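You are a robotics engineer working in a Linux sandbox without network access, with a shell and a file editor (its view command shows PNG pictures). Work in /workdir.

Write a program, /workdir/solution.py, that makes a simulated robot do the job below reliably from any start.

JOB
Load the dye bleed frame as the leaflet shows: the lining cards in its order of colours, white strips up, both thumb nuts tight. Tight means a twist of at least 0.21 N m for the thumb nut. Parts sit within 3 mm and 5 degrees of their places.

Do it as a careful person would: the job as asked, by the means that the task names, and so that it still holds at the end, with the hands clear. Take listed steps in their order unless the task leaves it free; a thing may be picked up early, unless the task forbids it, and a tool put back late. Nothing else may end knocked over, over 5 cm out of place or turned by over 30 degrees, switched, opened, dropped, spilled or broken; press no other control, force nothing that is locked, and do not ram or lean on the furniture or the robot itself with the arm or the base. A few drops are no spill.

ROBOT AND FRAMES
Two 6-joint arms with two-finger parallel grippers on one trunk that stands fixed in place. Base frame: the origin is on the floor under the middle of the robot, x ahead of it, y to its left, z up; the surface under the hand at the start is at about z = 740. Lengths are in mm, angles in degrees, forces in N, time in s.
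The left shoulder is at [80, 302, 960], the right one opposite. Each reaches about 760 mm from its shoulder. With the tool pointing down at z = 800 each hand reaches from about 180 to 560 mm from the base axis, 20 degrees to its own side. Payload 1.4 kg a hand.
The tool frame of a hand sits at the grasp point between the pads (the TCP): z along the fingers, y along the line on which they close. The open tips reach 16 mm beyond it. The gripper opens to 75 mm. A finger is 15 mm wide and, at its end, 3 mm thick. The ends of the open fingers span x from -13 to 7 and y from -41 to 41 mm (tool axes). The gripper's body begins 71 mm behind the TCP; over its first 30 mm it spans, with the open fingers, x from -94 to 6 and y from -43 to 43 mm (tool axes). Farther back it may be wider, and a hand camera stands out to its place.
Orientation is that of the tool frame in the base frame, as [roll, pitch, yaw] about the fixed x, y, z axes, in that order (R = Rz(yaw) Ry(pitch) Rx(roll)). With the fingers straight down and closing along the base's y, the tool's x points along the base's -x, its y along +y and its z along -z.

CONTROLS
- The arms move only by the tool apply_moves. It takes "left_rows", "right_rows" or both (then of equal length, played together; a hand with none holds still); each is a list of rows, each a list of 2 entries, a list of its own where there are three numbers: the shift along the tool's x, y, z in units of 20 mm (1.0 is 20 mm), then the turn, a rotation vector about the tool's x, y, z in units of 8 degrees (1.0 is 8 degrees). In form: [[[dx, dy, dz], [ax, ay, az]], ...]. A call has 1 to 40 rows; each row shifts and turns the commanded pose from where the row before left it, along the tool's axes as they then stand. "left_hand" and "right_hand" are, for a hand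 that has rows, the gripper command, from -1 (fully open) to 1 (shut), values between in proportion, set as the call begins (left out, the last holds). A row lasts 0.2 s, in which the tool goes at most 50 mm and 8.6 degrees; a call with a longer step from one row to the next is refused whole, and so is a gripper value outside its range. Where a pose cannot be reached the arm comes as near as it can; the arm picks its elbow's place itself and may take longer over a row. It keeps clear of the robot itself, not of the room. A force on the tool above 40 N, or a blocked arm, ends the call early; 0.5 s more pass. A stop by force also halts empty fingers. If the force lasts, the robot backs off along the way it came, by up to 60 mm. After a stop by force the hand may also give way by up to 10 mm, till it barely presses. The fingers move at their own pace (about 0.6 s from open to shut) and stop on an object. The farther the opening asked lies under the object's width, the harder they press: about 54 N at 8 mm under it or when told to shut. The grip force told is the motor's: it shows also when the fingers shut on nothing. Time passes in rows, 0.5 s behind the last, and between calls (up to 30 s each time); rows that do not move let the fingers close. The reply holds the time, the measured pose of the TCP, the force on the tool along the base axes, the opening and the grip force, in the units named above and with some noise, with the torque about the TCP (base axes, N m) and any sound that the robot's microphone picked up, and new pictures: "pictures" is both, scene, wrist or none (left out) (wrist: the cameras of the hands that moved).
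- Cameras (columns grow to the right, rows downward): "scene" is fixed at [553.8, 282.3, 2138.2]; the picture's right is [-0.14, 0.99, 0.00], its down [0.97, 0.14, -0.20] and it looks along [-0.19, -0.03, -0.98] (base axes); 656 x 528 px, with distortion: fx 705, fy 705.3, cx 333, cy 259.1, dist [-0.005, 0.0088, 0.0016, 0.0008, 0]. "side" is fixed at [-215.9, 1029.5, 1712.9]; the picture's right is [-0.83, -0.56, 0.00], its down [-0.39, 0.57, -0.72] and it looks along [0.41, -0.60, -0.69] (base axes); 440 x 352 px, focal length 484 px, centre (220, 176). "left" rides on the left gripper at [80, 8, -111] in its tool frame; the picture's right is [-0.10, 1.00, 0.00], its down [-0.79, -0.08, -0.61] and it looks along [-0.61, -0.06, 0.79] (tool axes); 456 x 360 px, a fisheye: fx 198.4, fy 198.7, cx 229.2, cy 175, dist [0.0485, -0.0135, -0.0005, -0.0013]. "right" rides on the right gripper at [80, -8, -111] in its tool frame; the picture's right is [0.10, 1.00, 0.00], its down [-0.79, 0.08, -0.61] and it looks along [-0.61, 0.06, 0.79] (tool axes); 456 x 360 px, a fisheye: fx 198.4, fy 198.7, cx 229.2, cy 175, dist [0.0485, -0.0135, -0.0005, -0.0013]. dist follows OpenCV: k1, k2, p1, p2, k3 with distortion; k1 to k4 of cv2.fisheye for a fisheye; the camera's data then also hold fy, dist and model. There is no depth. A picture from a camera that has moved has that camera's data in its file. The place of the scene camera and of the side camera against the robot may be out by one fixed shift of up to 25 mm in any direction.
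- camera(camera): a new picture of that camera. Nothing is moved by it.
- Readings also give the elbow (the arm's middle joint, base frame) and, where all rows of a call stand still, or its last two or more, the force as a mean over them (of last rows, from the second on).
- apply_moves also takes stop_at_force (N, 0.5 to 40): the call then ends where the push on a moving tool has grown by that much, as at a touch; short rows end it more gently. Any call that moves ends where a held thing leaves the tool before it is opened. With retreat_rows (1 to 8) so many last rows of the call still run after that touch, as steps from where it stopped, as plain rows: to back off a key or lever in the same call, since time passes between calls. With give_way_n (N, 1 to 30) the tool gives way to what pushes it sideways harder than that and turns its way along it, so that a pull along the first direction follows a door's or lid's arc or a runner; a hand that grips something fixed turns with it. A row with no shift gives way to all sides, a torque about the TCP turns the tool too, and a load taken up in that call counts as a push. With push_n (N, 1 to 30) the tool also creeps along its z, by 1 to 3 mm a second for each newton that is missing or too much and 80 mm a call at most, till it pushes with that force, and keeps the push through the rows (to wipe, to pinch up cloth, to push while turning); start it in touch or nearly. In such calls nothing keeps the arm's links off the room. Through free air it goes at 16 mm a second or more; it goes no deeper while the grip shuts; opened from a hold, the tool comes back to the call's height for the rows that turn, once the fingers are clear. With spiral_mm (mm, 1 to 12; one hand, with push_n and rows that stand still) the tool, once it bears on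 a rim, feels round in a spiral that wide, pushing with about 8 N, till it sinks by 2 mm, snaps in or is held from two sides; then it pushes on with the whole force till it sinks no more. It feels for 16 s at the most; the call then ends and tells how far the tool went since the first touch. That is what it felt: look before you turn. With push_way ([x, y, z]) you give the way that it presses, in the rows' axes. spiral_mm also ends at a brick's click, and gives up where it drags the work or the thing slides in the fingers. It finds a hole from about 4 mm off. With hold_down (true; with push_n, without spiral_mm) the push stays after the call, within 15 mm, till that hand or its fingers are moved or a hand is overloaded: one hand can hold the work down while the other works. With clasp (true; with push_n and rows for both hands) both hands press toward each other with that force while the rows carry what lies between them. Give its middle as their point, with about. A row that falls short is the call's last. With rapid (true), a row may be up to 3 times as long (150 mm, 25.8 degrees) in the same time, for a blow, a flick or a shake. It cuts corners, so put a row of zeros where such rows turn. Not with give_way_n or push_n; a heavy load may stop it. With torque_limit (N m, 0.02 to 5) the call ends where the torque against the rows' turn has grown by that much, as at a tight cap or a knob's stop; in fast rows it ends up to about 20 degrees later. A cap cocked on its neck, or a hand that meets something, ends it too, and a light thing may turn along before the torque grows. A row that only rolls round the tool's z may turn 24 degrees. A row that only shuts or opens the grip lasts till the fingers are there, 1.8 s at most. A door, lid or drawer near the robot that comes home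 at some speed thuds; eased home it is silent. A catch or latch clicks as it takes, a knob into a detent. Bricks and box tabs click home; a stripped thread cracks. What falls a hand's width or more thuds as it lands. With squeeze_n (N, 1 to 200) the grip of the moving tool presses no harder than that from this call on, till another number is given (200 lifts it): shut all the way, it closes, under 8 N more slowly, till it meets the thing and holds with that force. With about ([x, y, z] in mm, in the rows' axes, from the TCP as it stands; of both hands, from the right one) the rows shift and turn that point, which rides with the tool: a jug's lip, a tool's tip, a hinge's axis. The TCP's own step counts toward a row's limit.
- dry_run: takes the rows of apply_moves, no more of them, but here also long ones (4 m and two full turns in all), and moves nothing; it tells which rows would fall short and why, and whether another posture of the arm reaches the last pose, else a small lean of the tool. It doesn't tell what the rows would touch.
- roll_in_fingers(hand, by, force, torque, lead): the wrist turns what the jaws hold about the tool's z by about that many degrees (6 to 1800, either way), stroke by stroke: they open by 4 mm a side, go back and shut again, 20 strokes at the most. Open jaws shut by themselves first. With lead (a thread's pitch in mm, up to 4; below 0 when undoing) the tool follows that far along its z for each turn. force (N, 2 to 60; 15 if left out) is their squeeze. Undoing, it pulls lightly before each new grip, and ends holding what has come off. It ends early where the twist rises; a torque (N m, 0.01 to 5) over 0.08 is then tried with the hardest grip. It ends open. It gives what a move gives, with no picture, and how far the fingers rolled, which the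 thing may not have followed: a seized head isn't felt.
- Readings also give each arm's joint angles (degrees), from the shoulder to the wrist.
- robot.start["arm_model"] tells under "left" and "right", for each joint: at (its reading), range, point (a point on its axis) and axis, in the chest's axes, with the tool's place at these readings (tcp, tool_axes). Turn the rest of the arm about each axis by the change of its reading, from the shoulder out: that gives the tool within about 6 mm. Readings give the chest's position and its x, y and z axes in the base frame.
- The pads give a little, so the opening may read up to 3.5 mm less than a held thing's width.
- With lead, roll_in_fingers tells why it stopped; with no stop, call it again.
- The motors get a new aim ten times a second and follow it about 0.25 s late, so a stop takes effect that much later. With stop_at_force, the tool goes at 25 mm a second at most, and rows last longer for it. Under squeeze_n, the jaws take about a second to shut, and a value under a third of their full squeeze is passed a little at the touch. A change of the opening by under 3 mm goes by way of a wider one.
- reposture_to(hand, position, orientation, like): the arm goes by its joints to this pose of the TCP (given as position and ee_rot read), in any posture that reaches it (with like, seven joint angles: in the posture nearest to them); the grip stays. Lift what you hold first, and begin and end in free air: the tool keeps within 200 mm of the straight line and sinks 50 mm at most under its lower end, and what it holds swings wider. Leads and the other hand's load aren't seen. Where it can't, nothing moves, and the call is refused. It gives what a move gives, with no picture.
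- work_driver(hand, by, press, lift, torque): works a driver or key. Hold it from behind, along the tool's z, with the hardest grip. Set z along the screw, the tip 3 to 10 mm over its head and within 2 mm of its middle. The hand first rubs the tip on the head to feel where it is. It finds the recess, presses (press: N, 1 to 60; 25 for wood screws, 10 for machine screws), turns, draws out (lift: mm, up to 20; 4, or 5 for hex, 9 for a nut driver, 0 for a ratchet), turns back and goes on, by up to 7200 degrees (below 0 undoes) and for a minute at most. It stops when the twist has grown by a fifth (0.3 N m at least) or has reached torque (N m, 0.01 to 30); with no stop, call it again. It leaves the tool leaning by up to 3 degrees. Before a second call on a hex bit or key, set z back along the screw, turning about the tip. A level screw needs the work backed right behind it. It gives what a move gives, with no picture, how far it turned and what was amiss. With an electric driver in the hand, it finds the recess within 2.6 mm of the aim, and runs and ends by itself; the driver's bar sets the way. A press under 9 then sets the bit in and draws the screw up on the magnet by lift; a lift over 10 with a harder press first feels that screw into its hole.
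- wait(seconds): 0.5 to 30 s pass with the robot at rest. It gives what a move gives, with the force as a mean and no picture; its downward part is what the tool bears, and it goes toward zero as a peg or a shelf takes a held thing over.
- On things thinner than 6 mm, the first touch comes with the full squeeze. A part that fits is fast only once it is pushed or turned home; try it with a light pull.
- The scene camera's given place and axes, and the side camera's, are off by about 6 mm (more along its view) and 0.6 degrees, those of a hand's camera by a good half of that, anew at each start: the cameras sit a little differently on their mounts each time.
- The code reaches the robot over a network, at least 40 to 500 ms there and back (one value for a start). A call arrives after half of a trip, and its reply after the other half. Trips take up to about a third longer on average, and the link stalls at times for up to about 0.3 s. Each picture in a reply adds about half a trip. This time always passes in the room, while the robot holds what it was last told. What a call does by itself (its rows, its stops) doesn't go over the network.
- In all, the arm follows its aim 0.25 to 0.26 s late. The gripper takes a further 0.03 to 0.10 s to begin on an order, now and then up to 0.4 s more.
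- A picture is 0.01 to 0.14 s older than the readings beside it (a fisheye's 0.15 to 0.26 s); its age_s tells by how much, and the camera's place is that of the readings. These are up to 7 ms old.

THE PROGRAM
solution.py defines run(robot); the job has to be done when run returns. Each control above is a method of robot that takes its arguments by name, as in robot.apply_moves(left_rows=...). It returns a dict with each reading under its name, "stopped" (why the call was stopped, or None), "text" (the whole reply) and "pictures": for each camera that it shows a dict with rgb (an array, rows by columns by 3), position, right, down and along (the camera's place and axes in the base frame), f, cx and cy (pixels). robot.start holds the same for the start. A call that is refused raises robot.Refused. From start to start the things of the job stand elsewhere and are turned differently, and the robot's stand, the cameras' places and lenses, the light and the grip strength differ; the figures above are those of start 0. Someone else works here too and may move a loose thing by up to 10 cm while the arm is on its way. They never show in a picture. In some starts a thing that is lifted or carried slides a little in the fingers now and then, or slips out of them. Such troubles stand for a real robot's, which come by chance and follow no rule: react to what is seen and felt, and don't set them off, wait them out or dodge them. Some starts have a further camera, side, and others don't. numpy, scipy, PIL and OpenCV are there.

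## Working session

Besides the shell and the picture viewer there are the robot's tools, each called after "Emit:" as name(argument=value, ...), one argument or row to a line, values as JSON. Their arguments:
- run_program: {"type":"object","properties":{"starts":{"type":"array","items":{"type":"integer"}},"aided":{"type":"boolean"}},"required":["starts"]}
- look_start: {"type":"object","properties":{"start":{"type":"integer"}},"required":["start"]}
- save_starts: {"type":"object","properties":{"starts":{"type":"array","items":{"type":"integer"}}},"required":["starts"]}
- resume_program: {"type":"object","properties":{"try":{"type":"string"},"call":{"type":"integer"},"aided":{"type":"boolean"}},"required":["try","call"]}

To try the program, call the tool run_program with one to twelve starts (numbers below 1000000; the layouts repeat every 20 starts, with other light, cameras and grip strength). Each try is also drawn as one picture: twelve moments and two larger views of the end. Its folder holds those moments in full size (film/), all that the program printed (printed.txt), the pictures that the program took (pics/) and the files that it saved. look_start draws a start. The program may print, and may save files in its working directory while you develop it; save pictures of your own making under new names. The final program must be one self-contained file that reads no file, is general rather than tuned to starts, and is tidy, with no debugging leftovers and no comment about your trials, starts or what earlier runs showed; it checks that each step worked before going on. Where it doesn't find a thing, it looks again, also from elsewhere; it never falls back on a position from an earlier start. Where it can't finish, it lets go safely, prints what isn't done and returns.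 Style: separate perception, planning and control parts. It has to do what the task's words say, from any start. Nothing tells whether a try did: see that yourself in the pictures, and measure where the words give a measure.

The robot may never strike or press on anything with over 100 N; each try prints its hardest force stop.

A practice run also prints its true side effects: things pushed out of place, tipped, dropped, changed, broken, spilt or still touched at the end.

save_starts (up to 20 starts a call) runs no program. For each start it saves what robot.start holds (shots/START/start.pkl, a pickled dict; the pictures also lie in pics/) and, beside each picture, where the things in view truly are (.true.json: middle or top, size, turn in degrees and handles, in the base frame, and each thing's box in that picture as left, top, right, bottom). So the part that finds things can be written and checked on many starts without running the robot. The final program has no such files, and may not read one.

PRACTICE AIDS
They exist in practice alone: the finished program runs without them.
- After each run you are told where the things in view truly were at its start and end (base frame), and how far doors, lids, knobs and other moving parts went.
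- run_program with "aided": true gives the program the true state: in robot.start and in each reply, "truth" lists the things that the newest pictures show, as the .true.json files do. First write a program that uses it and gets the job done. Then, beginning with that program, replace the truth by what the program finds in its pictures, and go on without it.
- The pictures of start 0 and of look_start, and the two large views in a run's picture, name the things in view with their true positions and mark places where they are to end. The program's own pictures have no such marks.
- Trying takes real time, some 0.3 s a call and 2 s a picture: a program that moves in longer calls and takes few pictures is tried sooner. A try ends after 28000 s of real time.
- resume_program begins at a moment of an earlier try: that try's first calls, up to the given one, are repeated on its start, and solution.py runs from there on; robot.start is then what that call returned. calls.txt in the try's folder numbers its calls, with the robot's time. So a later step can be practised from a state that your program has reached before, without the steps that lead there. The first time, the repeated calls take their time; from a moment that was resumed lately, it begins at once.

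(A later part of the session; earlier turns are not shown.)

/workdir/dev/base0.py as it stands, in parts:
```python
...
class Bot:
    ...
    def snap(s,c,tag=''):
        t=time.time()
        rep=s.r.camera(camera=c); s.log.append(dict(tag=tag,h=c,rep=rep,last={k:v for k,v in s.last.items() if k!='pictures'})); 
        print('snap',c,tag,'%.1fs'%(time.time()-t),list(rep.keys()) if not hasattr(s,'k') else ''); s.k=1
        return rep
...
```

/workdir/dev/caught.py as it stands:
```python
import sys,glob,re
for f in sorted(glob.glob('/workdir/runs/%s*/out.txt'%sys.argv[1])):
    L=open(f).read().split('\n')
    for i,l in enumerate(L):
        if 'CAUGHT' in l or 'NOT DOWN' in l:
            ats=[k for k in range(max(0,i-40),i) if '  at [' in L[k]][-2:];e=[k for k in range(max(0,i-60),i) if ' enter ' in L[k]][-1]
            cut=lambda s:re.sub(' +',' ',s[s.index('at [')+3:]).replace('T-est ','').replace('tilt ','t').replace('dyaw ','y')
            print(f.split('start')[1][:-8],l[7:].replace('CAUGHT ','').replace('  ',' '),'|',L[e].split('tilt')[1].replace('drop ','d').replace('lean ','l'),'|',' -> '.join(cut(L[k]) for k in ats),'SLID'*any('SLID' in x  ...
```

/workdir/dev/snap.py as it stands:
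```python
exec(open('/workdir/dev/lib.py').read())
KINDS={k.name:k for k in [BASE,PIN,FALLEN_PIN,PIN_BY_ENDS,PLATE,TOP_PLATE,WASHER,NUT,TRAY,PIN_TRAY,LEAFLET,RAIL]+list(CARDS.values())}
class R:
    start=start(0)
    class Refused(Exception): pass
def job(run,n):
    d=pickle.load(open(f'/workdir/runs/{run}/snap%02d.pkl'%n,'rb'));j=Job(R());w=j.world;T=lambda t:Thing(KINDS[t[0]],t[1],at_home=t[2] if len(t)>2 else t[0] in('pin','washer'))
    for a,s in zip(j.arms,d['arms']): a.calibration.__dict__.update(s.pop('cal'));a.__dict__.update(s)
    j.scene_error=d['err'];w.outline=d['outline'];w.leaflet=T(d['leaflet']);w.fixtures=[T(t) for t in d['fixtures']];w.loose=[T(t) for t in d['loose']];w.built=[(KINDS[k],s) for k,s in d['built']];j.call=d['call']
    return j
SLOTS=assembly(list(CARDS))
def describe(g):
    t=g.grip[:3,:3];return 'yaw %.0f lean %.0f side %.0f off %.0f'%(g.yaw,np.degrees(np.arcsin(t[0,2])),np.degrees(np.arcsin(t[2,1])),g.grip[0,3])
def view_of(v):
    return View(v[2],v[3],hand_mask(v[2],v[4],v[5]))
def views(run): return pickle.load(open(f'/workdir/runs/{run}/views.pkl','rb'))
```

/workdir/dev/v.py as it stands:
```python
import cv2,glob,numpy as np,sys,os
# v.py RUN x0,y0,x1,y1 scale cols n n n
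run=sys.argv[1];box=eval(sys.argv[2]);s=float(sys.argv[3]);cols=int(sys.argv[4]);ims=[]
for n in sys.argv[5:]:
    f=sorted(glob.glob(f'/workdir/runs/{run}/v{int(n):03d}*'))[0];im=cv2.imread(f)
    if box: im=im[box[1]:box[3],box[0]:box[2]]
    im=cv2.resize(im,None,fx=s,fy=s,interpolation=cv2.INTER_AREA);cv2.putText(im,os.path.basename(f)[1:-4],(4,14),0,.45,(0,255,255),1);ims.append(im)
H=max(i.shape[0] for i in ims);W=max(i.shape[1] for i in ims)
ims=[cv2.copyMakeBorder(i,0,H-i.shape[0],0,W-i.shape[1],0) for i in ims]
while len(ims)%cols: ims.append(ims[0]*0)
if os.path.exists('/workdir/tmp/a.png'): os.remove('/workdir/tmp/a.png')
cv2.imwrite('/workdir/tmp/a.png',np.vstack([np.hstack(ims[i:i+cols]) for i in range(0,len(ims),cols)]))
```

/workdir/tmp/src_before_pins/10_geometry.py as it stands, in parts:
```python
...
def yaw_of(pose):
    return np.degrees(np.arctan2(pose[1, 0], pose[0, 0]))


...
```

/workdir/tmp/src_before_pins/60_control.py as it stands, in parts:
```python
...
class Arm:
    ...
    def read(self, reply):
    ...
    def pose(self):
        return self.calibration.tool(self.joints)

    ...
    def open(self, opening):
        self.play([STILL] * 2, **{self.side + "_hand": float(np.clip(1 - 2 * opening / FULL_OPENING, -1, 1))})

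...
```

View /workdir/tmp/a.png

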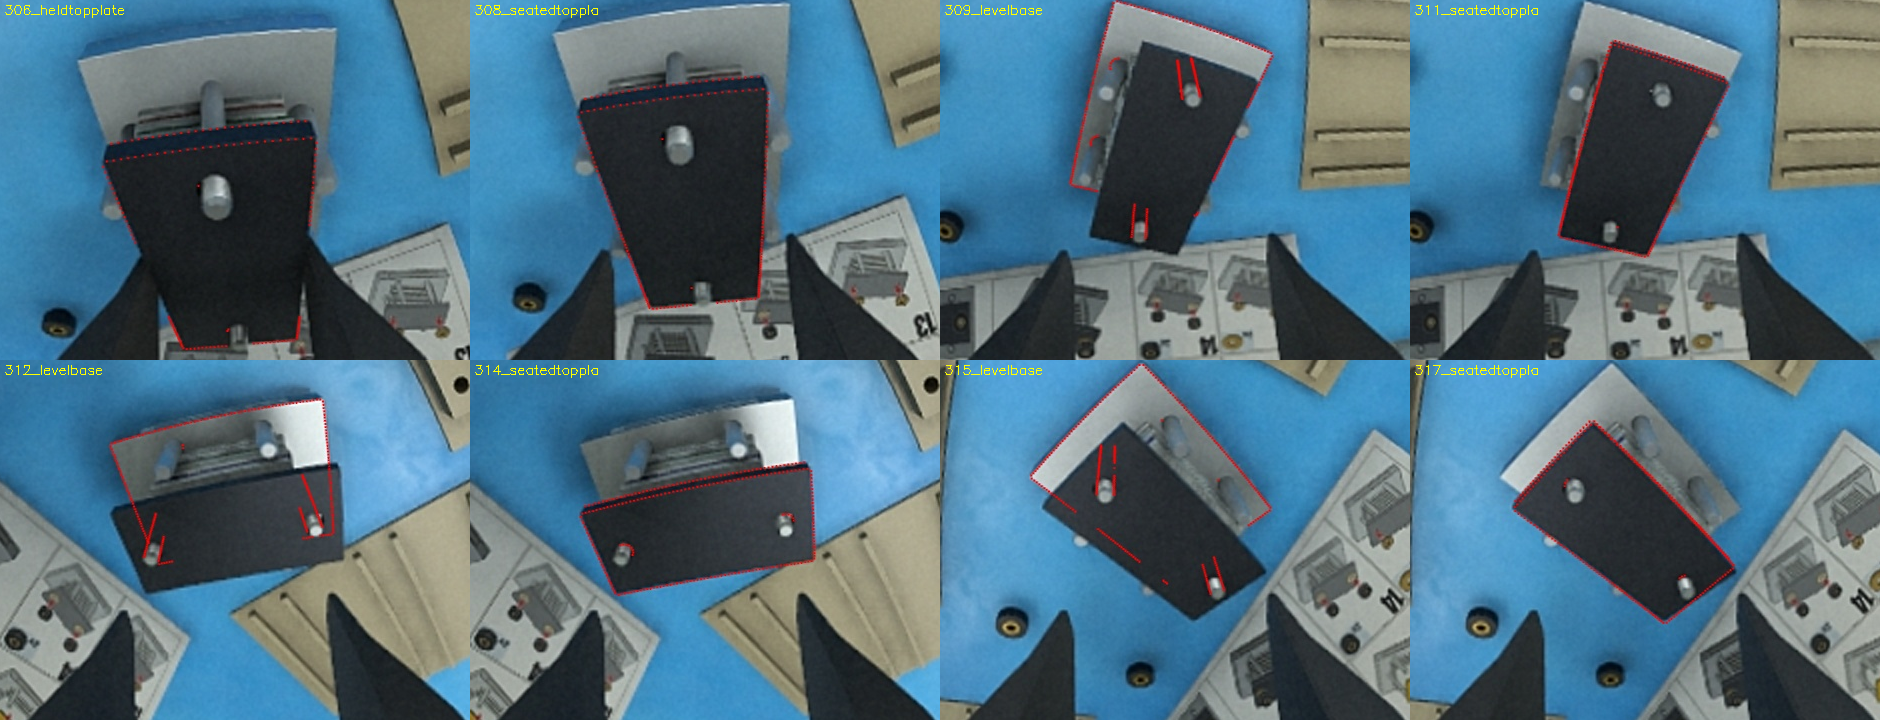

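```bash
cd /workdir && python3 - <<'E'
import glob,re
for f in sorted(glob.glob('runs/0[12]*/out.txt')):
    L=open(f).read().split('\n')
    for i,l in enumerate(L):
        if 'passed 86.0 top plate' in l:
            e=[x for x in L[max(0,i-30):i] if ' enter ' in x][-1]
            g=[x for x in L[i:i+12] if 'let go at' in x or 'seated top' in x or 'NOT DOWN' in x]
            print(f[5:-8],e.split('enter 86.0')[1],'|',' | '.join(re.sub(r'\s+',' ',x[12:]).replace('seated top plate','S').replace('let go at','L')[:75] for x in g[:2]))
E
```

```text
018_start15  tilt 0 drop 1.3 lean 25 |  L [ 0.2 -0.02 60.05 1.49 0.47 -179.87] [0.1 0.1 0.7] |  S [ 0.39 0.41 -0.98 -0.5 -0.3 0.37] sup 0.90 ev 79 z 59.7 v283
019_start10  tilt 0 drop 2.8 lean 35 |  L [ -0.15 0.3 63.64 -0.11 -0.3 -179.87] [1.9 0.1 0.2] |  S [ 0.24 0.3 -0.75 0.77 0.33 0.05] sup 0.88 ev 66 z 59.6 v304
019_start11  tilt 0 drop 2.9 lean 24 |  L [ 0.15 0.66 60.78 -0.34 0.22 -179.89] [0.4 0.2 0.9] |  S [ 0.12 0.89 -0.85 0.06 -0.05 -0.12] sup 0.81 ev 65 z 59.0 v339
022_start1  tilt 0 drop 1.3 lean 19 |  L [ -0.01 0.88 59.36 0.33 -0.97 179.9 ] [0.5 0.1 1.5] |  S [-0.02 -0.06 -1.02 -0.31 -0.29 0.45] sup 0.79 ev 66 z 59.5 v317
022_start12  tilt 0 drop 0.8 lean 19 |  NOT DOWN
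022_start12  tilt 0 drop 0.6 lean 21 |  NOT DOWN
022_start12  tilt 0 drop 0.7 lean 21 |  NOT DOWN
022_start12  tilt 0 drop 0.7 lean 21 |  L [ 0.15 0.42 58.68 0.6 0.2 -0.12] [-0.4 0.6 0.2] |  S [ 0.1 0.32 -0.81 -0.34 0.16 -0.36] sup 0.80 ev 57 z 59.2 v350
022_start13  tilt 0 drop 1.2 lean 40 |  L [ 0.38 0.52 59.55 -0.05 0.04 -0.07] [-0.8 0.7 1.8] |  S [-0.58 0.74 -0.25 -0.25 -0.38 -0.12] sup 0.71 ev 41 z 59.6 v373
022_start19  tilt 0 drop 0.5 lean 19 |  L [ 0.38 -0.07 61.44 -1.3 -0.94 179.95] [-0.4 0.4 0. ] |  S [ 0.07 0.13 -0.94 -0.02 -0.43 0.02] sup 0.83 ev 67 z 59.8 v363
022_start3  tilt 0 drop 1.9 lean 19 |  L [ -0.79 0.5 60.71 0.05 0.85 -179.7 ] [-3. -0.8 1.5] |  S [ 0.13 0.68 0.11 0.03 0.82 -0.43] sup 0.85 ev 75 z 59.7 v284
022_start5  tilt 0 drop 0.5 lean 18 |  L [ -0.4 0.27 60.65 -6.93 0.28 179.82] [ 0.8 -0.4 2.3] |  S [-0.24 0.18 -0.85 0.01 -0.37 0.14] sup 0.92 ev 86 z 59.1 v325
022_start7  tilt 6 drop 3.9 lean 19 |  L [ 0.73 -0.26 61.38 -5.62 0.03 0.14] [ 4.9 -0.6 0. ] |  S [ 0.04 0.28 -0.56 -0.17 0.25 -0.5 ] sup 0.80 ev 61 z 58.7 v407
022_start8  tilt 0 drop 1.0 lean 19 |  NOT DOWN
022_start8  tilt 0 drop 1.1 lean 19 |  L [ 0.24 0.44 59.54 -0.07 1.79 -179.83] [-1.1 0.2 0.6] |  S [ 0.55 -0.3 -0.15 0.08 0.08 0.18] sup 0.82 ev 70 z 59.8 v285
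024_start9  tilt 4 drop 3.6 lean 29 |  L [ -0.11 -0.77 68.81 -0.74 -6.38 -179.87] [-1. 0.5 4.9] |  S [-0.55 -0.01 -0.78 0.24 -0.48 -0.05] sup 0.77 ev 55 z 59.2 v057
028_start4000  tilt 0 drop 1.6 lean 30 |  L [ -0.07 0.2 59.97 0.28 0.04 -179.91] [0.2 1.4 1.9] |  S [-0.29 0.47 -1.29 -0.72 -0.54 0.14] sup 0.78 ev 44 z 58.9 v284
028_start4002  tilt 0 drop 0.5 lean 39 |  L [ 0.19 0.74 59.23 0.09 -0.08 0.09] [-0.1 -0.7 -0.6] |  S [ 0.26 0.76 -0.94 -0.18 -0.02 -0.16] sup 0.78 ev 59 z 59.6 v339
028_start4010  tilt 0 drop 0.5 lean 40 |  L [ -0.61 0.77 59.78 0.33 0.23 -179.96] [ 0.8 0.4 -0.2] |  S [-0.39 0.56 -0.86 0.4 0.24 -0.01] sup 0.69 ev 42 z 60.0 v288
028_start4014  tilt 0 drop 0.5 lean 39 |  L [ -0.78 0.31 57.87 -0.19 0.25 -179.78] [1.4 0.3 1.3] |  S [-0.4 0.48 -1.03 -0.89 -0.34 0.24] sup 0.85 ev 66 z 58.3 v278
028_start4018  tilt 0 drop 0.5 lean 20 |  L [-0.05 0.27 60.46 1.8 3.05 -0.12] [-0.7 -0.5 2.5] |  S [-0.46 0.22 -0.25 -0.31 -0.07 -0.03] sup 0.73 ev 56 z 59.4 v306
029_start5003  tilt 0 drop 0.8 lean 19 |  L [ 0.07 0.63 69.4 0.17 1.13 -179.92] [-2. -0.5 4.5] |  S [-0.13 0.69 -1.01 -0.19 -0.62 -0.05] sup 0.84 ev 72 z 59.5 v284
029_start5004  tilt 0 drop 0.9 lean 29 |  L [ -0.28 0.46 59.67 -0.55 -0.13 180. ] [-0.8 0.3 2.4] |  S [ 0.17 0.08 -0.62 -0.05 0.27 0.09] sup 0.89 ev 74 z 59.9 v314
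029_start5005  tilt 0 drop 0.5 lean 19 |  L [ 0.15 0.33 58.66 -0.23 -0.85 179.92] [0.6 0.1 1.7] |  S [ 0.33 0.3 -0.19 0.28 0. -0.14] sup 0.77 ev 56 z 59.4 v295
029_start5006  tilt 0 drop 2.4 lean 19 |  L [ -0.03 -0.61 69.05 0.19 0.09 -179.67] [-1.9 -0.2 3.7] |  S [-0.55 -0.33 -1.52 0.55 0.06 -0.21] sup 0.89 ev 76 z 59.1 v324
029_start5007  tilt 6 drop 4.2 lean 19 |  L [-0.28 -0.25 63.73 -5.9 -0.08 -0.1 ] [ 3.8 -0.1 0.1] |  S [-0.84 -0.23 -0.75 -0.4 0.04 -0.38] sup 0.80 ev 72 z 58.7 v308
029_start5008  tilt 0 drop 1.2 lean 19 |  L [ 0.42 0.54 68.06 -0.19 0.71 -179.78] [-1.7 0.4 3.4] |  S [ 0.67 0.32 0.39 -0.17 -0.05 -0.07] sup 0.86 ev 66 z 60.2 v316
029_start5009  tilt 6 drop 4.1 lean 20 |  L [ 0.48 0.29 62.54 0.04 -9. -179.61] [4.9 0. 0.4] |  S [ 0.43 0.65 -0.33 0.04 0.02 -0.06] sup 0.81 ev 70 z 59.7 v347
029_start5012  tilt 0 drop 0.5 lean 19 |  L [-0.13 0.3 68.16 0.38 -0.2 -0.34] [0.5 0.4 5.5] |  S [-0.34 0.49 -0.56 -0.64 -0. -0.19] sup 0.76 ev 49 z 59.4 v295
029_start5013  tilt 0 drop 0.5 lean 40 |  L [ 0.37 0.31 58.87 0. 0.33 0.26] [-0.2 -0.3 1.3] |  S [ 0.28 -0.01 -1.3 -0.71 -0.11 0.17] sup 0.70 ev 35 z 59.2 v350
029_start5016  tilt 0 drop 2.1 lean 19 |  L [ -0.05 0.72 68.66 0.4 -0.09 179.88] [-4.9 0.3 1.8] |  S [ 0.1 -0.31 0.36 -0.15 -0.49 0.28] sup 0.80 ev 63 z 60.1 v296
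029_start5019  tilt 0 drop 5.6 lean 20 |  L [ 0.4 0.29 69.35 -0.51 -0.47 179.81] [1.3 0.3 4.6] |  S [-0.72 0.67 8.72 -0.33 -1.16 0.13] sup 0.86 ev 74 z 70.9 v308
```

```bash
cd /workdir && cat src/60_control.py
```

```text
# ======================================================================================
# Control: one arm, moved in true bench coordinates in spite of its joints' friction.
# ======================================================================================

ROW_SHIFT, ROW_TURN, MOST_ROWS = 20.0, 8.0, 40
STILL = [[0.0, 0.0, 0.0], [0.0, 0.0, 0.0]]
JOINT_SCATTER = np.array([0.07, 0.17, 0.22, 0.17, 0.12, 0.10])
JOINT_SETS = [np.array(moving) for moving in itertools.product([False, True], repeat=6) if any(moving)]


class Arm:
    """Keeps track of the commanded pose and learns how far each joint trails its command.
    `load` is the part in the fingers, with its pose in the tool frame."""

    def __init__(self, robot, side):
        self.robot, self.side = robot, side
        self.calibration = Calibration(side)
        self.lead_up = np.array([0.21, 0.66, 0.40, 0.22, 0.24, 0.25])
        self.lead_down = np.array([-0.21, -0.90, -0.58, -0.36, -0.24, -0.25])
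        self.read(robot.start)
        self.aim, self.aim_known = forward(side, self.joints), True
        self.load = None

    def read(self, reply):
        side = self.side
        pose = shift(*reply[side + "_position"])
        pose[:3, :3] = Rotation.from_euler("xyz", reply[side + "_ee_rot"], degrees=True).as_matrix()
        self.reply, self.joints = reply, inverse(side, pose)
        self.opening = reply[side + "_grip_width"]
        self.force = np.array(reply[side + "_contact_force"], float)
        self.moment = np.array(reply[side + "_moment"], float)

    @property
    def pose(self):
        return self.calibration.tool(self.joints)

    @property
    def load_shape(self):
        return self.load.kind.solids, self.pose @ self.load.pose

    def shapes(self):
        """Rough boxes around the arm and its hand."""
        joints = [mirrored(self.side, shift(*SHOULDER))[:3, 3], self.reply[self.side + "_elbow"],
                  apply(self.pose, WRIST_IN_TOOL - WRIST_LINK * UP)]
        link = [Block(90, 90, -45, 45)]
        return ([(link, shift(*point)) for ends in zip(joints, joints[1:]) for point in np.linspace(*ends, 5)]
                + [([Block(140, 90, -265, -140, x=-60), Block(215, 115, -140, 15)], self.pose)])

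    def spheres(self):
        hand = hand_spheres(3 * round(self.opening / 3))
        return np.vstack([hand, moved_spheres(self.load.pose, part_spheres(self.load.kind))]) if self.load else hand

    def is_parked(self):
        return np.abs(self.joints - PARKED).max() < 5

    def holds(self, kind):
        return -4 < self.opening - kind.width < 0.8

    def look(self):
        self.play([STILL], pictures="wrist")
        picture, mount = self.reply["pictures"][self.side], self.calibration.mount
        return View(picture, self.pose @ mount, hand_mask(picture, mount, self.opening))

    def watch_load(self, view, hidden_by=(), clear=False):
        """Checks how the load sits in the fingers. Only a `clear` view may refine what is known."""
        if not self.holds(self.load.kind):
            raise Trouble(f"the {self.load.kind.name} has left the fingers")
        steady, slid = fit_held(view, self.load.kind, self.load_shape[1], hidden_by)
        if slid or (clear and steady.support > LEAST_SUPPORT):
            self.load.pose = inv(self.pose) @ (slid or steady).pose

    def rows_to(self, joints):
        """Rows that take the commanded pose to these joint angles, rounded as the robot rounds."""
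        goal, rows = forward(self.side, joints.clip(JOINT_LOW + 0.3, JOINT_HIGH - 0.3)), []
        step = as_step(inv(self.aim) @ goal)
        for left in range(int(max(norm(step[:3]) / 48, norm(step[3:]) / 8.3)) + 1, 0, -1):
            step = as_step(inv(self.aim) @ goal) / left
            step = np.r_[step[:3].round(1), step[3:].round(2)]
            self.aim = self.aim @ motion(step)
            rows.append([(step[:3] / ROW_SHIFT).tolist(), (step[3:] / ROW_TURN).tolist()])
        return rows

    def play(self, rows, **options):
        for first in range(0, len(rows), MOST_ROWS):
            self.read(self.robot.apply_moves(**{self.side + "_rows": rows[first:first + MOST_ROWS]}, **options))
            if self.reply["stopped"]:
                self.aim, self.aim_known = forward(self.side, self.joints), False
                raise Trouble(f"the {self.side} arm was stopped: {self.reply['stopped']}")

    def take_aim(self):
        """After a stop, makes the commanded pose known again. The hand must be in free air."""
        self.aim, self.aim_known = forward(self.side, self.joints + self.lead(0)), True
        self.read(self.robot.reposture_to(
            hand=self.side, position=self.aim[:3, 3].tolist(),
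            orientation=Rotation.from_matrix(self.aim[:3, :3]).as_euler("xyz", degrees=True).tolist()))

    def lead(self, way):
        """By how much the command must lead joints that move up (1), down (-1) or stay (0)."""
        return (self.lead_up + self.lead_down) / 2 + way * (self.lead_up - self.lead_down) / 2

    def learn_lead(self, way):
        surprise = (inverse(self.side, self.aim) - self.joints - self.lead(way)).clip(-0.4, 0.4)
        surprise *= 0.12 * np.abs(way)
        self.lead_up += surprise * np.where(way > 0, 1.0, 0.4)
        self.lead_down += surprise * np.where(way < 0, 1.0, 0.4)

    def follow(self, path, in_touch=False):
        """Moves through joint angles, one row each."""
        rows, trailing, start = [], self.joints, self.joints
        for joints in path:
            trailing = trailing.clip(joints - 0.12, joints + 0.12)
            way = (joints - trailing) / 0.12
            rows += self.rows_to(joints + self.lead(way))
        self.play(rows)
        if self.aim_known and not in_touch:
            self.learn_lead(np.sign(way) * (way * (joints - start) > 1.5))

    def glide(self, goal, stride=8.0, in_touch=False):
        """Moves the tool straight to a pose, by `stride` mm a row."""
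        self.follow([self.calibration.joints(pose) for pose in straight(self.pose, goal, stride)], in_touch)

    def rise(self, height, stride=8.0):
        self.follow(np.linspace(self.joints, raised(self, self.joints, height), int(height / stride) + 2)[1:], True)

    def miss(self, goal, point):
        """What is left of the way to a pose: the shift of a point of the tool, and the turn."""
        return np.r_[apply(goal, point) - apply(self.pose, point), as_step(goal @ inv(self.pose))[3:]]

    def effects(self, point):
        return joint_effects(self.side, self.joints + self.calibration.offsets, apply(self.pose, point))

    def aiming_miss(self, goal, point, hover):
        """The miss that would be left if the shoulder alone lowered the point to the pose, and
        the joints' effects on it. Its third entry is the miss of the height of hovering."""
        effects, along_dip = self.effects(point), np.eye(6)
        along_dip[:2, 2] = -effects[:2, 1] / effects[2, 1]
        return along_dip @ self.miss(goal, point) + [0, 0, hover, 0, 0, 0], along_dip @ effects

    def settle(self, goal, point, tolerance, hover=0.0, tries=10):
        """Brings a point of the tool to where the pose has it, moving as few joints as will do."""
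        for attempt in range(tries + 1):
            miss, effects = self.aiming_miss(goal, point, hover)
            if within(miss / tolerance / (1 + 0.05 * attempt)):
                return True
            if attempt < tries:
                step = steadiest_step(effects / np.reshape(tolerance, (6, 1)), miss / tolerance)
                self.nudge(step)
        return False

    def nudge(self, step):
        goal = self.joints + step + self.lead(np.sign(step))
        self.play(self.rows_to((inverse(self.side, self.aim) + goal) / 2) + self.rows_to(goal))

    def dip(self, point, height):
        """Lowers a point of the tool to a height by the shoulder alone, which strays least."""
        step = np.zeros(6)
        step[1] = (BENCH + height - apply(self.pose, point)[2]) / self.effects(point)[2, 1]
        self.follow([self.joints + share * step for share in (0.25, 0.5, 0.75, 1.0)], in_touch=True)

    def open(self, opening):
        self.play([STILL] * 2, **{self.side + "_hand": float(np.clip(1 - 2 * opening / FULL_OPENING, -1, 1))})

    def let_go(self):
        kind, self.load = self.load.kind, None
        self.open(kind.width + 10)

    def shut(self, squeeze):
        self.play([STILL] * 9, squeeze_n=squeeze, **{self.side + "_hand": 1.0})


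def straight(start, goal, stride):
    shifted, turned = goal[:3, 3] - start[:3, 3], as_step(goal @ inv(start))[3:]
    count = int(max(norm(shifted) / stride, norm(turned) / min(7.0, stride / 2))) + 1
    return [shift(*(start[:3, 3] + share * shifted)) @ turn(*(share * turned)) @ shift(*-start[:3, 3]) @ start
            for share in np.arange(1, count + 1) / count]


def within(miss):
    """Whether a miss, in units of its tolerances, is small enough."""
    return max(norm(miss[:2]), abs(miss[2]), norm(miss[3:5]), abs(miss[5])) < 1


def steadiest_step(effects, miss):
    """The joint step that leaves the least miss, counting the scatter of every joint it moves."""
    scatter = np.square(effects * JOINT_SCATTER).sum(axis=0)
    best_cost, best = np.inf, None
    for moving in JOINT_SETS:
        step = np.zeros(6)
        used = effects[:, moving]
        step[moving] = np.linalg.solve(used.T @ used + 0.02 * np.eye(moving.sum()), used.T @ miss)
        cost = np.square(miss - effects @ step).sum() + scatter[moving].sum()
        if cost < best_cost:
            best_cost, best = cost, step
    return best
```

```bash
cd /workdir && sed -n '1,2p;19,22p;216,218p;229,252p' runs/029_start5001/out.txt | cut -c1-260; python3 - <<'E'
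exec(open('/workdir/dev/snap.py').read())
for n in (0,4,5,6,7,8,13):
    j=job('029_start5001',n);print(n,[(t.kind.name,t.pose[:2,3].round(),round(yaw_of(t.pose))) for t in j.world.fixtures])
E
```

```text
   9.7 #4 survey [('tray', 500, 555, 0), ('tray', 504, -62, 0), ('pin t', 405, 274, 0), ('base', 556, 332, 0), ('washe', 388, 309, 12), ('washe', 375, 251, 12), ('red c', 497, -118, 12), ('green', 414, 6, 12), ('yello', 514, -8, 12), ('purpl', 397, -103, 12), 
  27.1 #8 sight base [-3.43 -8.24  3.69 -2.75 -0.59  0.39] 0.92 v002
  62.4 #22 survey [('tray', 486, 549, 0), ('tray', 503, -70, 0), ('pin t', 400, 266, 0), ('base', 550, 326, 0), ('washe', 382, 301, 12), ('washe', 369, 242, 12), ('red c', 496, -126, 12), ('green', 411, -1, 12), ('yello', 512, -15, 12), ('purpl', 396, -112, 12
  75.0 #24 leaflet ['red', 'green', 'yellow', 'purple'] v011
  75.0 #24 === FILL 0 pin
  75.0 #24 pick left pin [416.91 240.83 744.  ]
 341.1 #214     level base [-0.58 -0.42 -0.28 -0.17  0.27 -0.05] sup 0.89 ev 115 z -0.3 v105
 341.1 #214     seated plate [ 0.67  0.86  0.09 -0.05 -0.29  0.  ] sup 0.95 ev 65 z 17.8 v106
 341.1 #214 === FILL 5 red card
 376.9 #228     level red card [-0.32  0.28 -0.26 -0.31  0.33  0.08] sup 0.94 ev 90 z 11.7 v112
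 376.9 #228 pick right red card [ 519.89 -117.68  752.  ]
 382.6 #231     level red card [-0.42  0.02  0.01  0.    0.43  0.24] sup 0.91 ev 86 z 12.0 v113
 385.0 #233     level red card [ 0.88  0.81 -0.66 -0.03  0.27  0.02] sup 0.91 ev 79 z 11.3 v114
 387.4 #235     settle True [-0.23 -0.16  0.3   0.09  0.59 -0.11]
 392.8 #237   shut 56.5 tips [ 7.37  7.51 10.88 11.02] [-0.9 -0.8  0.6]
 395.3 #239     held red card [0.98 0.04 0.01 0.21 0.28 0.14] sup 0.99 ev 62 z 34.0 v115
 395.3 #239 PUT down right 25
 401.4 #241     held red card [ 0.45  0.15 -0.38 -0.15 -0.34 -0.07] sup 0.94 ev 56 z 19.1 v116
 404.8 #244     settle True [ 1.01 -0.04 -0.69 -0.53  0.26  0.07]
 406.3 #245   let go at [-148.86  230.95    4.87    0.03   -0.6  -110.98] [0.1 0.2 3.8]
 408.9 #247 pick left red card [389.54 102.57 740.  ]
 422.0 #251     level red card [-1.33 -8.8  14.16  0.19  0.14  1.21] sup 0.26 ev -20 z 14.2 v117
 422.0 #251     level red card [-0.28  0.8   1.24 -0.34  0.46  0.66] sup 1.00 ev 108 z 1.2 v118
 424.3 #253     level red card [-0.1  -0.83  2.38 -0.35  0.6   0.12] sup 0.99 ev 107 z 2.4 v119
 426.7 #255     level red card [-0.51  0.02  0.97 -0.4   0.69  0.01] sup 1.00 ev 103 z 1.0 v120
 429.3 #257     settle True [-0.72  0.57 -0.45  0.33  0.91  0.12]
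 434.2 #259   shut 56.5 tips [0.32 0.59 3.91 4.18] [-0.3  0.9  3.6]
 436.6 #261     held red card [ 0.96 -0.    0.01 -0.42  0.4  -0.1 ] sup 0.93 ev 64 z 24.5 v121
 443.2 #263     level base [ 2.32 -1.07 -1.33 -0.1   0.3   0.33] sup 0.98 ev 102 z -1.3 v122
 443.2 #263     held red card [-0.39 -0.05  0.29  0.03  0.28  0.05] sup 0.99 ev 79 z 103.9 v123
 443.2 #263       at [ -2.3   0.3 105.2] T-est [ 0.4  0.5 -0.7] tilt 0/1 dyaw -0.0
 443.2 #263  enter 86.0 tilt 0 drop 0.6 lean 21
 445.7 #265     level base [ 0.44  0.15 -1.43 -0.06  0.18  0.21] sup 0.96 ev 79 z -1.4 v124
0 [('tray', array([487., 550.]), 85), ('tray', array([503., -71.]), 83), ('pin tray', array([400., 267.]), -102), ('base', array([551., 327.]), 112)]
4 [('tray', array([487., 550.]), 85), ('tray', array([503., -71.]), 83), ('pin tray', array([400., 270.]), -103), ('base', array([552., 326.]), 111)]
5 [('tray', array([486., 547.]), 85), ('tray', array([503., -71.]), 83), ('pin tray', array([400., 270.]), -103), ('base', array([552., 325.]), 111)]
6 [('tray', array([486., 547.]), 85), ('tray', array([526., -62.]), 82), ('pin tray', array([400., 270.]), -103), ('base', array([551., 327.]), 111)]
7 [('tray', array([484., 549.]), 85), ('tray', array([526., -62.]), 82), ('pin tray', array([400., 270.]), -103), ('base', array([551., 326.]), 111)]
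8 [('tray', array([492., 549.]), 85), ('tray', array([501., -69.]), 82), ('pin tray', array([401., 267.]), -102), ('base', array([552., 325.]), 111)]
13 [('tray', array([490., 550.]), 85), ('tray', array([502., -68.]), 82), ('pin tray', array([401., 267.]), -102), ('base', array([552., 325.]), 111)]
```

```bash
cd /workdir && for s in 5005 5006 5009; do echo "== $s"; grep -B4 -A3 "TROUBLE" runs/029_start$s/out.txt | sed 's/survey .*\(.\{110\}\)$/survey \1/' | cut -c1-170; done; echo == 5013; grep "CAUGHT\|TROUBLE\|NOT DOWN\|FILL\|SLID\|PUT" runs/029_start5013/out.txt | head -22 | cut -c1-100; grep -n "joint_effects" src/*.py; python3 dev/caught.py 029
```

```text
== 5005
 189.9 #101     level pin tray [-0.8   0.1   2.46  0.87 -0.15 -0.16] sup 0.72 ev 67 z 2.5 v045
 189.9 #101     level pin tray [-8.27  0.38  2.42  0.89 -0.15 -0.87] sup 0.72 ev 68 z 2.4 v046
 189.9 #101     level pin tray [ 8.58 -0.37  3.26 -0.92 -0.15 -0.87] sup 0.73 ev 72 z 3.3 v047
 189.9 #101     level pin [ 1.98 -1.8  -0.02  0.13 -0.09  0.  ] sup 0.17 ev -10 z 4.0 v048
 189.9 #101 !!! TROUBLE the pin is not where it was
 201.8 #104 survey 4, 12), ('plate', 293, 401, 12), ('plate', 302, 512, 12), ('thumb', 505, 266, 0), ('thumb', 356, 164, 0)] v049
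 201.8 #105 === FILL 2 pin
 201.8 #105 pick left pin [247.46 254.97 744.  ]
--
 957.8 #608 === FILL 15 washer
 957.8 #608 pick left washer [245.83 214.8  752.  ]
 963.9 #611     level pin tray [-0.88  0.73  2.11  0.59  0.98  1.51] sup 0.80 ev 82 z 2.1 v317
 963.9 #611     level washer [-0.86  1.9   0.9   0.03 -0.02 -0.  ] sup 0.53 ev -1 z 12.9 v318
 963.9 #611 !!! TROUBLE the washer is not where it was
 971.7 #614 survey  184, 0), ('base', 466, 129, 0), ('thumb', 505, 266, 0), ('thumb', 356, 164, 0), ('washe', 245, 216, 12)] v319
 971.7 #615 === FILL 15 washer
 971.7 #615 pick left washer [245.39 216.45 752.  ]
== 5006
 509.8 #320 === FILL 7 green card
 509.8 #320 pick left green card [428.47 -35.59 752.  ]
 516.2 #323     level green card [ 3.47 -9.61  1.94  0.04  0.16 -1.15] sup 0.48 ev 8 z 13.9 v145
 516.2 #323     level green card [1.82 0.53 1.87 0.14 0.29 0.98] sup 0.98 ev 80 z 13.9 v146
 516.2 #323 !!! TROUBLE the green card cannot be gripped
 524.7 #325 survey 5, 12), ('plate', 478, 627, 12), ('plate', 379, 651, 12), ('thumb', 393, 115, 4), ('thumb', 375, 392, 0)] v147
 524.7 #326 === FILL 7 green card
 524.7 #326 pick left green card [445.02 -32.35 752.  ]
--
 672.6 #422   let go at [-124.06  327.     11.82    0.15   -0.02  -51.35] [-3.3 -1.1  2.9]
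 674.9 #424 pick left yellow card [435.99 -49.93 752.  ]
 688.3 #428     level yellow card [-1.36 -7.98 -1.28 -0.11  0.8  -0.5 ] sup 0.68 ev 34 z 10.7 v203
 688.3 #428     level yellow card [0.77 0.32 1.56 0.04 0.16 0.72] sup 0.86 ev 62 z 13.6 v204
 688.3 #428 !!! TROUBLE the yellow card cannot be gripped
 696.6 #430 survey 7, 12), ('plate', 550, 495, 12), ('plate', 478, 627, 12), ('thumb', 393, 115, 4), ('thumb', 375, 392, 0)] v205
 696.6 #431 === FILL 9 yellow card
 696.6 #431 pick left yellow card [452.36 -48.42 752.  ]
== 5009
1777.8 #1077 === FILL 17 thumb nut
1777.8 #1077 pick left thumb nut [596.89 312.63 740.  ]
1782.7 #1079     level thumb nut [-2.82  3.81  1.89 -0.   -0.04  0.  ] sup 0.93 ev 51 z 1.9 v429
1785.3 #1081     level thumb nut [-4.69 -5.97 -0.16 -0.03  0.02 -0.  ] sup 0.17 ev -23 z -0.2 v430
1785.3 #1081 !!! TROUBLE the thumb nut is not where it was
1794.5 #1084 survey 5, -94, 0), ('tray', 457, 483, 0), ('base', 588, 186, 0), ('pin t', 452, 226, 0), ('thumb', 551, 363, 0)] v431
1794.5 #1085 === FILL 17 thumb nut
1794.5 #1085 pick left thumb nut [551.93 363.47 740.  ]
== 5013
  87.2 #24 === FILL 0 pin
 146.2 #57   CAUGHT 18.0 pin
 165.5 #69   CAUGHT 18.0 pin
 187.8 #83   CAUGHT 18.0 pin
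 204.5 #93   CAUGHT 18.0 pin
 223.9 #105   CAUGHT 18.0 pin
 228.3 #108     SLID from sup 0.45 ev -1
 289.8 #149   CAUGHT 18.0 pin
 294.4 #152     SLID from sup 0.41 ev -2
 335.9 #179   CAUGHT 18.0 pin
 385.1 #212   CAUGHT 18.0 pin
 414.1 #231   CAUGHT 18.0 pin
 416.1 #232 PUT down left 0
 430.2 #239 !!! TROUBLE the pin does not go in as it was held
 440.9 #243 === FILL 0 pin
 456.0 #246   NOT FILLED
 460.7 #248   NOT FILLED
 467.7 #250   NOT FILLED
 522.9 #279 === FILL 1 pin
 580.0 #307   NOT FILLED
 600.1 #314   NOT FILLED
 600.1 #314 === FILL 2 pin
src/20_arm_model.py:68:def joint_effects(side, joints, point):
src/45_calibration.py:35:        effects = joint_effects(self.side, joints + self.offsets, found.pose[:3, 3])
src/50_planning.py:353:    return joints + np.eye(6)[1] * rise / joint_effects(arm.side, joints, tool[:3, 3])[2, 1]
src/60_control.py:130:        return joint_effects(self.side, self.joints + self.calibration.offsets, apply(self.pose, point))
5001 #143  18.0 pin |  0 d0.5 l24 | [-0.1 -1.3 20. ] [-0.3 0.1 -1. ] t1/0 -> [-1.1 -3.6 18.9] [-0.2 0.1 -0.9] t1/1 
5003 #665  86.0 thumb nut |  0 d0.5 l21 | [ 0.3 -1.3 88.2] T none -> [ 0.2 -0.2 85.7] T none 
5003 #681  86.0 thumb nut |  0 d0.5 l21 | [-0.2 -0.5 88.1] T none -> [-0.3 -1. 85.7] T none 
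5003 #693  86.0 thumb nut |  0 d0.5 l20 | [-0. -1.3 87.4] T none -> [-0.5 -2.5 87.1] T none 
5003 #892  86.0 thumb nut |  0 d0.5 l25 | [-0.7 -0.6 88.7] T none -> [-0.3 -0.3 86.1] T none 
5003 #913  86.0 thumb nut |  0 d0.5 l25 | [-0.5 -0.7 88.1] T none -> [-2.1 -0.5 87.2] T none 
5003 #924  86.0 thumb nut |  0 d0.5 l25 | [-1.3 -1.2 87.6] T none -> [-1.7 -2. 87. ] T none 
5003 #935  86.0 thumb nut |  0 d0.5 l25 | [ 0.3 -0.6 89.3] T none -> [ 0.6 0.5 84.9] T none 
5003 #949  86.0 thumb nut |  0 d0.5 l25 | [-0.1 -1.4 90.1] T none -> [-1.3 -1.7 87.2] T none 
5003 #974  86.0 thumb nut |  0 d0.5 l25 | [ 1.1 -2.1 89.1] T none -> [-2.4 -2.7 87.3] T none 
5004 #750  86.0 washer |  0 d4.6 l30 | [-0.2 -0.5 88.3] [-0.3 -0.9 -0.8] t1/0 -> [-3.3 -3.8 86.6] [-0.2 -0.6 -0.1] t1/1 
5004 #767  86.0 washer |  0 d4.7 l31 | [-1.4 -1. 89.9] [-0.6 -0.8 -0.4] t1/1 -> [-3.9 -3.7 86.2] [ 0.4 -0.7 0.3] t2/1 
5004 #793  86.0 washer |  0 d4.6 l31 | [-0.3 -2.1 88.6] [ 0.1 -0.7 -0.1] t1/0 -> [-3.6 -4.3 86.3] [ 0.2 -0.1 0.2] t1/1 
5004 #1109  86.0 thumb nut |  0 d0.5 l30 | [-1.1 -0.4 89.2] T none -> [-0.9 -0.8 85.9] T none 
5004 #1128  86.0 thumb nut |  0 d0.5 l31 | [-0.5 -0.8 87.7] T none -> [-0.4 -1. 85.2] T none 
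5004 #1138  86.0 thumb nut |  0 d0.5 l31 | [-1.1 -1.4 87.5] T none -> [-2.1 -3.1 86.7] T none 
5005 #82  18.0 pin |  0 d0.5 l9 | [-0.8 -1.5 20.2] [-0.6 -0.2 -1.2] t0/0 -> [-1. -2. 19.] [-0.4 0.2 -1. ] t0/0 
5005 #856  86.0 thumb nut |  0 d0.5 l21 | [ 0.2 -0.9 88.2] T none -> [-0.5 -1.7 87.4] T none 
5005 #867  86.0 thumb nut |  0 d0.5 l21 | [-0.8 -0.6 89.6] T none -> [ 0.7 0.2 86. ] T none 
5005 #878  86.0 thumb nut |  0 d0.5 l21 | [-0.6 -1.3 88.1] T none -> [-1.9 -1.5 87.4] T none 
5006 #109  18.0 pin |  0 d0.5 l25 | [-1.1 -1. 21.1] [-2. -1.6 -3.1] t1/0 -> [-1.6 -1.4 21.1] [-1.6 -1.4 -3.1] t1/1 
5006 #757  86.0 thumb nut |  0 d0.5 l20 | [-1. -0.5 89.3] T none -> [-0.3 0.3 85.9] T none 
5006 #765  86.0 thumb nut |  0 d0.5 l20 | [-1.4 -1.2 89.3] T none -> [-0.4 0.2 86. ] T none 
5006 #778  86.0 thumb nut |  0 d0.5 l20 | [-2.4 -1.1 88.6] T none -> [-2.3 -1.2 87.3] T none 
5007 #157  18.0 pin |  0 d0.5 l25 | [-0.2 -1.5 21.1] [-0. -1.7 -2.1] t1/0 -> [-0.2 -1.5 19.9] [-0. -1.6 -1.9] t1/0 
5007 #776  86.0 thumb nut |  0 d0.5 l26 | [ 0.3 -1. 87.5] T none -> [-0.1 -1.7 86.6] T none 
5007 #792  86.0 thumb nut |  0 d0.5 l26 | [-0.1 -0.7 87.7] T none -> [ 0.2 -1.9 86.7] T none 
5007 #809  86.0 thumb nut |  0 d0.5 l26 | [ 0.3 -2.9 90.8] T none -> [ 0.2 -2.4 86.7] T none 
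5007 #1043  86.0 thumb nut |  0 d0.5 l26 | [-0.3 -0.9 89.3] T none -> [-0.4 -0. 85.4] T none 
5007 #1054  86.0 thumb nut |  0 d0.5 l26 | [ 0.1 -2. 89.5] T none -> [-0.3 -2.5 86.7] T none 
5007 #1070  86.0 thumb nut |  0 d0.5 l26 | [-0.4 -1.5 87.5] T none -> [-0.6 -2.9 87.1] T none 
5008 #233  64.0 plate |  0 d6.5 l21 | [-1.2 -2.2 69.9] [ 0.7 0. -0.9] t1/1 y-0.2 -> [-1. -2.7 69.9] [-0.3 -0.6 -0.9] t1/1 y-0.3 
5008 #685  86.0 washer |  0 d3.4 l15 | [-0.5 -1.2 88.7] [ 0.8 -0.8 -1.2] t1/0 -> [ 0. -1.7 86.3] [ 0.3 -0.3 -0.8] t1/1 
5008 #703  86.0 washer |  0 d3.5 l15 | [-0.5 -1.4 88.2] [ 0.9 -0.7 -1.7] t1/0 -> [-0.6 -1.8 87.5] [ 0.2 -1.5 -2. ] t1/0 
5008 #721  86.0 washer |  0 d3.5 l16 | [ 0.2 -2.2 87.8] [ 0.3 -0.8 -1.3] t0/0 -> [-0. -2.1 86.8] [ 0.6 -0.9 -1.3] t0/0 
5008 #762  86.0 washer |  0 d4.0 l20 | [-0.4 -1.8 89.5] [-0.1 -0.3 -1. ] t1/0 -> [-0.6 -2. 86.9] [ 0.3 -1.1 -1.4] t1/0 
5008 #798  86.0 thumb nut |  0 d0.5 l21 | [-0.5 -0.9 88.4] T none -> [ 0.5 -1.8 87.1] T none 
5008 #982  86.0 thumb nut |  0 d0.5 l20 | [-0.4 -0.2 87.3] T none -> [-0. -0.1 86.4] T none 
5008 #1000  86.0 thumb nut |  0 d0.5 l20 | [-0.7 -1.1 87.8] T none -> [-1.5 -1.6 87.6] T none 
5008 #1021  86.0 thumb nut |  0 d0.5 l20 | [-0.9 -1.8 89.4] T none -> [-0.9 -1.9 87.7] T none 
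5009 #119  18.0 pin |  0 d0.5 l25 | [-0.6 -0.1 19.2] [1.1 1.8 1.8] t0/0 -> [-0.8 -0. 16.1] [1.1 1.6 0.9] t0/0 
5009 #850  86.0 thumb nut |  0 d0.5 l26 | [ 0.2 -1.6 89.7] T none -> [-0.6 -0.7 88.4] T none 
5009 #1111  86.0 thumb nut |  0 d0.5 l25 | [-0.3 -0.9 87.7] T none -> [-0.6 -1.7 87.2] T none 
5012 #705  86.0 thumb nut |  0 d0.5 l21 | [-0.2 -1. 88.1] T none -> [-0.2 0.2 85.6] T none 
5012 #717  86.0 thumb nut |  0 d0.5 l21 | [ 0.6 -1.2 89.4] T none -> [ 0.2 -0.2 86.2] T none 
5012 #736  86.0 thumb nut |  0 d0.5 l21 | [ 0.9 -1.4 89.7] T none -> [ 1.2 -1. 87.4] T none 
5012 #753  86.0 thumb nut |  0 d0.5 l21 | [ 0.6 -0.3 89.9] T none -> [-0.3 0.6 85.5] T none 
5012 #1023  86.0 thumb nut |  0 d0.5 l20 | [ 0.9 -1.5 90.2] T none -> [ 0.4 -0.4 85.1] T none 
5012 #1034  86.0 thumb nut |  0 d0.5 l20 | [ 0.4 -1.1 89.4] T none -> [ 0.1 0.2 85.2] T none 
5012 #1047  86.0 thumb nut |  0 d0.5 l21 | [ 1. -2.3 89.6] T none -> [ 1.1 -1.9 87.5] T none 
5013 #57  18.0 pin |  0 d0.5 l25 | [ 1.6 -1.3 21.3] [ 2.1 -6.6 0.7] t1/1 -> [-0.2 -2.7 17.4] [ 2.8 -4.1 0.6] t1/1 
5013 #69  18.0 pin |  0 d0.5 l25 | [ 0.5 -0.5 20. ] [ 1.9 -6.6 0. ] t1/0 -> [-0.1 -2.7 17.7] [ 2.4 -4.1 0.3] t1/1 
5013 #83  18.0 pin |  0 d0.5 l25 | [ 1.6 -1.7 20.1] [ 1.8 -6.4 -0.1] t1/1 -> [ 1.9 -2. 17.7] [ 2.4 -6.5 0.3] t1/1 
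5013 #93  18.0 pin |  0 d0.5 l25 | [ 0.9 -0.3 20.4] [ 2.5 -5.6 0.7] t1/1 -> [ 0.7 0.2 18.2] [ 2.6 -6. -0.2] t1/1 
5013 #105  18.0 pin |  0 d0.5 l25 | [ 2.1 -0.7 21.2] [ 2.2 -5.4 0.8] t1/1 -> [ 1. -1.8 18.3] [ 1.9 -4.1 -0.3] t0/0 
5013 #149  18.0 pin |  0 d0.5 l25 | [ 3.8 -3.2 22.9] [ 2.2 -6.1 -4.9] t1/1 -> [ 4.5 -4. 23.4] [ 2.7 -3.7 -5.3] t1/1 
5013 #179  18.0 pin |  0 d0.5 l25 | [ 4. 1. 23.4] [ 2.1 -5.7 -5.4] t1/1 -> [ 4.3 -1. 23.6] [ 2.9 -3.4 -5.6] t1/1 
5013 #212  18.0 pin |  0 d0.5 l25 | [ 3. -1.9 20.8] [ 2.9 -5.8 0.2] t0/1 -> [ 3.9 -3.9 18. ] [ 2.9 -3.6 -0. ] t0/0 
5013 #231  18.0 pin |  0 d0.5 l25 | [-0. 1. 20.] [ 2.7 -5.5 0. ] t1/1 -> [ 0.1 0.3 17.4] [ 2.4 -5.4 0.6] t0/1 
5013 #823  86.0 thumb nut |  0 d0.5 l20 | [ 0.4 -0.8 87.3] T none -> [ 1.4 -1.2 87.2] T none 
5013 #831  86.0 thumb nut |  0 d0.5 l20 | [ 1.1 -0.1 89.7] T none -> [-0.5 0.5 84.5] T none 
5013 #843  86.0 thumb nut |  0 d0.5 l20 | [ 2. -0.8 90.2] T none -> [ 2.5 -0.3 87.7] T none 
5016 #74  18.0 pin |  0 d0.5 l19 | [ 0.2 -1.9 22. ] [ 0.5 -1.1 -2. ] t1/0 -> [ 0.2 -1.5 19.4] [ 0.2 -0.6 -1.4] t1/0 
5016 #678  86.0 thumb nut |  0 d0.5 l20 | [ 0.3 -0.2 87.9] T none -> [ 0.4 0.4 85.9] T none 
5016 #693  86.0 thumb nut |  0 d0.5 l20 | [ 0.2 -0.8 88.4] T none -> [ 0.4 -2.6 87.6] T none 
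5016 #701  86.0 thumb nut |  0 d0.5 l21 | [ 0.2 -2.5 90.2] T none -> [ 0.2 0.1 86.2] T none 
5016 #957  86.0 thumb nut |  0 d0.5 l20 | [ 0.4 -0.6 86.6] T none -> [-0.1 -0.5 84.9] T none 
```

```bash
cd /workdir && sed -n '22,52p' runs/029_start5013/out.txt | cut -c1-150; python3 dev/v.py 029_start5013 260,120,660,460 1 4 16 17 18 19
```

```text
  87.2 #24 === FILL 0 pin
  87.2 #24 pick left pin [374.86 237.24 744.  ]
  94.9 #27     level pin tray [-2.36  0.51  0.45 -0.18 -0.45 -0.03] sup 0.79 ev 90 z 0.4 v012
  94.9 #27     level pin [-1.05  0.35 -0.81  0.04  0.01  0.  ] sup 0.60 ev 4 z 3.2 v013
  98.5 #29     level pin tray [-0.74 -0.24  0.82 -0.35 -0.46  0.05] sup 0.77 ev 68 z 0.8 v014
  98.5 #29     level pin [-2.62 -0.83 -1.42 -0.01 -0.01  0.  ] sup 0.62 ev 5 z 2.6 v015
 103.2 #32     settle True [-0.52 -0.41  0.69  0.13  0.5  -0.03]
 108.0 #34   shut 8.8 tips [40.02 40.15 44.42 44.55] [-1.2  0.   0.2]
 111.7 #36     held pin [-0.09 -0.23 -0.02 -0.19  0.06 -0.  ] sup 0.40 ev -1 z 36.3 v016
 117.0 #38     level base [ 0.93  0.17 -0.68 -0.64  0.06  0.07] sup 0.83 ev 74 z -0.7 v017
 117.0 #38     held pin [ 0.06 -0.55  0.   -0.68 -0.   -0.  ] sup 0.38 ev -4 z 50.2 v018
 117.0 #38       at [-3.  -1.4 51.3] T-est [ 3.  -3.2  0.7] tilt 1/1
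 117.0 #38  enter 18.0 tilt 0 drop 0.5 lean 25
 120.9 #40     level base [-0.43 -1.65 -0.94  0.47  0.05 -0.17] sup 0.81 ev 75 z -0.9 v019
 120.9 #40       at [-0.5  3.1 20.7] T-est [ 2.2 -7.   1.3] tilt 1/1
 122.6 #41     settle True [ 0.49  0.04 -0.6   0.76  0.47 -0.1 ]
 123.9 #42     level base [-0.79 -1.8   0.06  0.65  0.   -0.18] sup 0.82 ev 83 z 0.1 v020
 123.9 #42       at [ 2.   1.3 20.5] T-est [ 1.8 -6.1  1.5] tilt 1/1
 125.6 #43     settle True [-0.06 -0.28  0.42  0.95  0.49  0.01]
 126.8 #44     level base [-0.08 -0.76 -0.23  0.42  0.01 -0.04] sup 0.80 ev 82 z -0.2 v021
 126.8 #44       at [ 1.4  0.2 20.9] T-est [ 2.  -5.9  1.1] tilt 1/1
 139.7 #53     settle True [-0.34  0.5   0.3   0.88  0.69  0.72]
 141.1 #54     level base [-0.13  0.05 -0.5   0.35  0.05 -0.12] sup 0.81 ev 87 z -0.5 v022
 141.1 #54       at [ 1.6 -1.3 21.3] T-est [ 2.1 -6.6  0.7] tilt 1/1
 146.2 #57     level base [-0.05  2.01 -1.38 -0.42  0.17 -0.07] sup 0.85 ev 81 z -1.4 v023
 146.2 #57       at [-0.2 -2.7 17.4] T-est [ 2.8 -4.1  0.6] tilt 1/1
 146.2 #57   excess -0.6 [-2.2  1.4  3.1]
 146.2 #57   CAUGHT 18.0 pin
 150.7 #60     level base [1.44 0.4  0.2  0.63 0.05 0.43] sup 0.78 ev 75 z 0.2 v024
 150.7 #60     held pin [-0.98 -0.28 -0.08 -0.41  0.64 -0.  ] sup 0.50 ev -2 z 50.5 v025
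 150.7 #60       at [-1.   0.2 50. ] T-est [ 2.7 -7.2 -0. ] tilt 0/1
```

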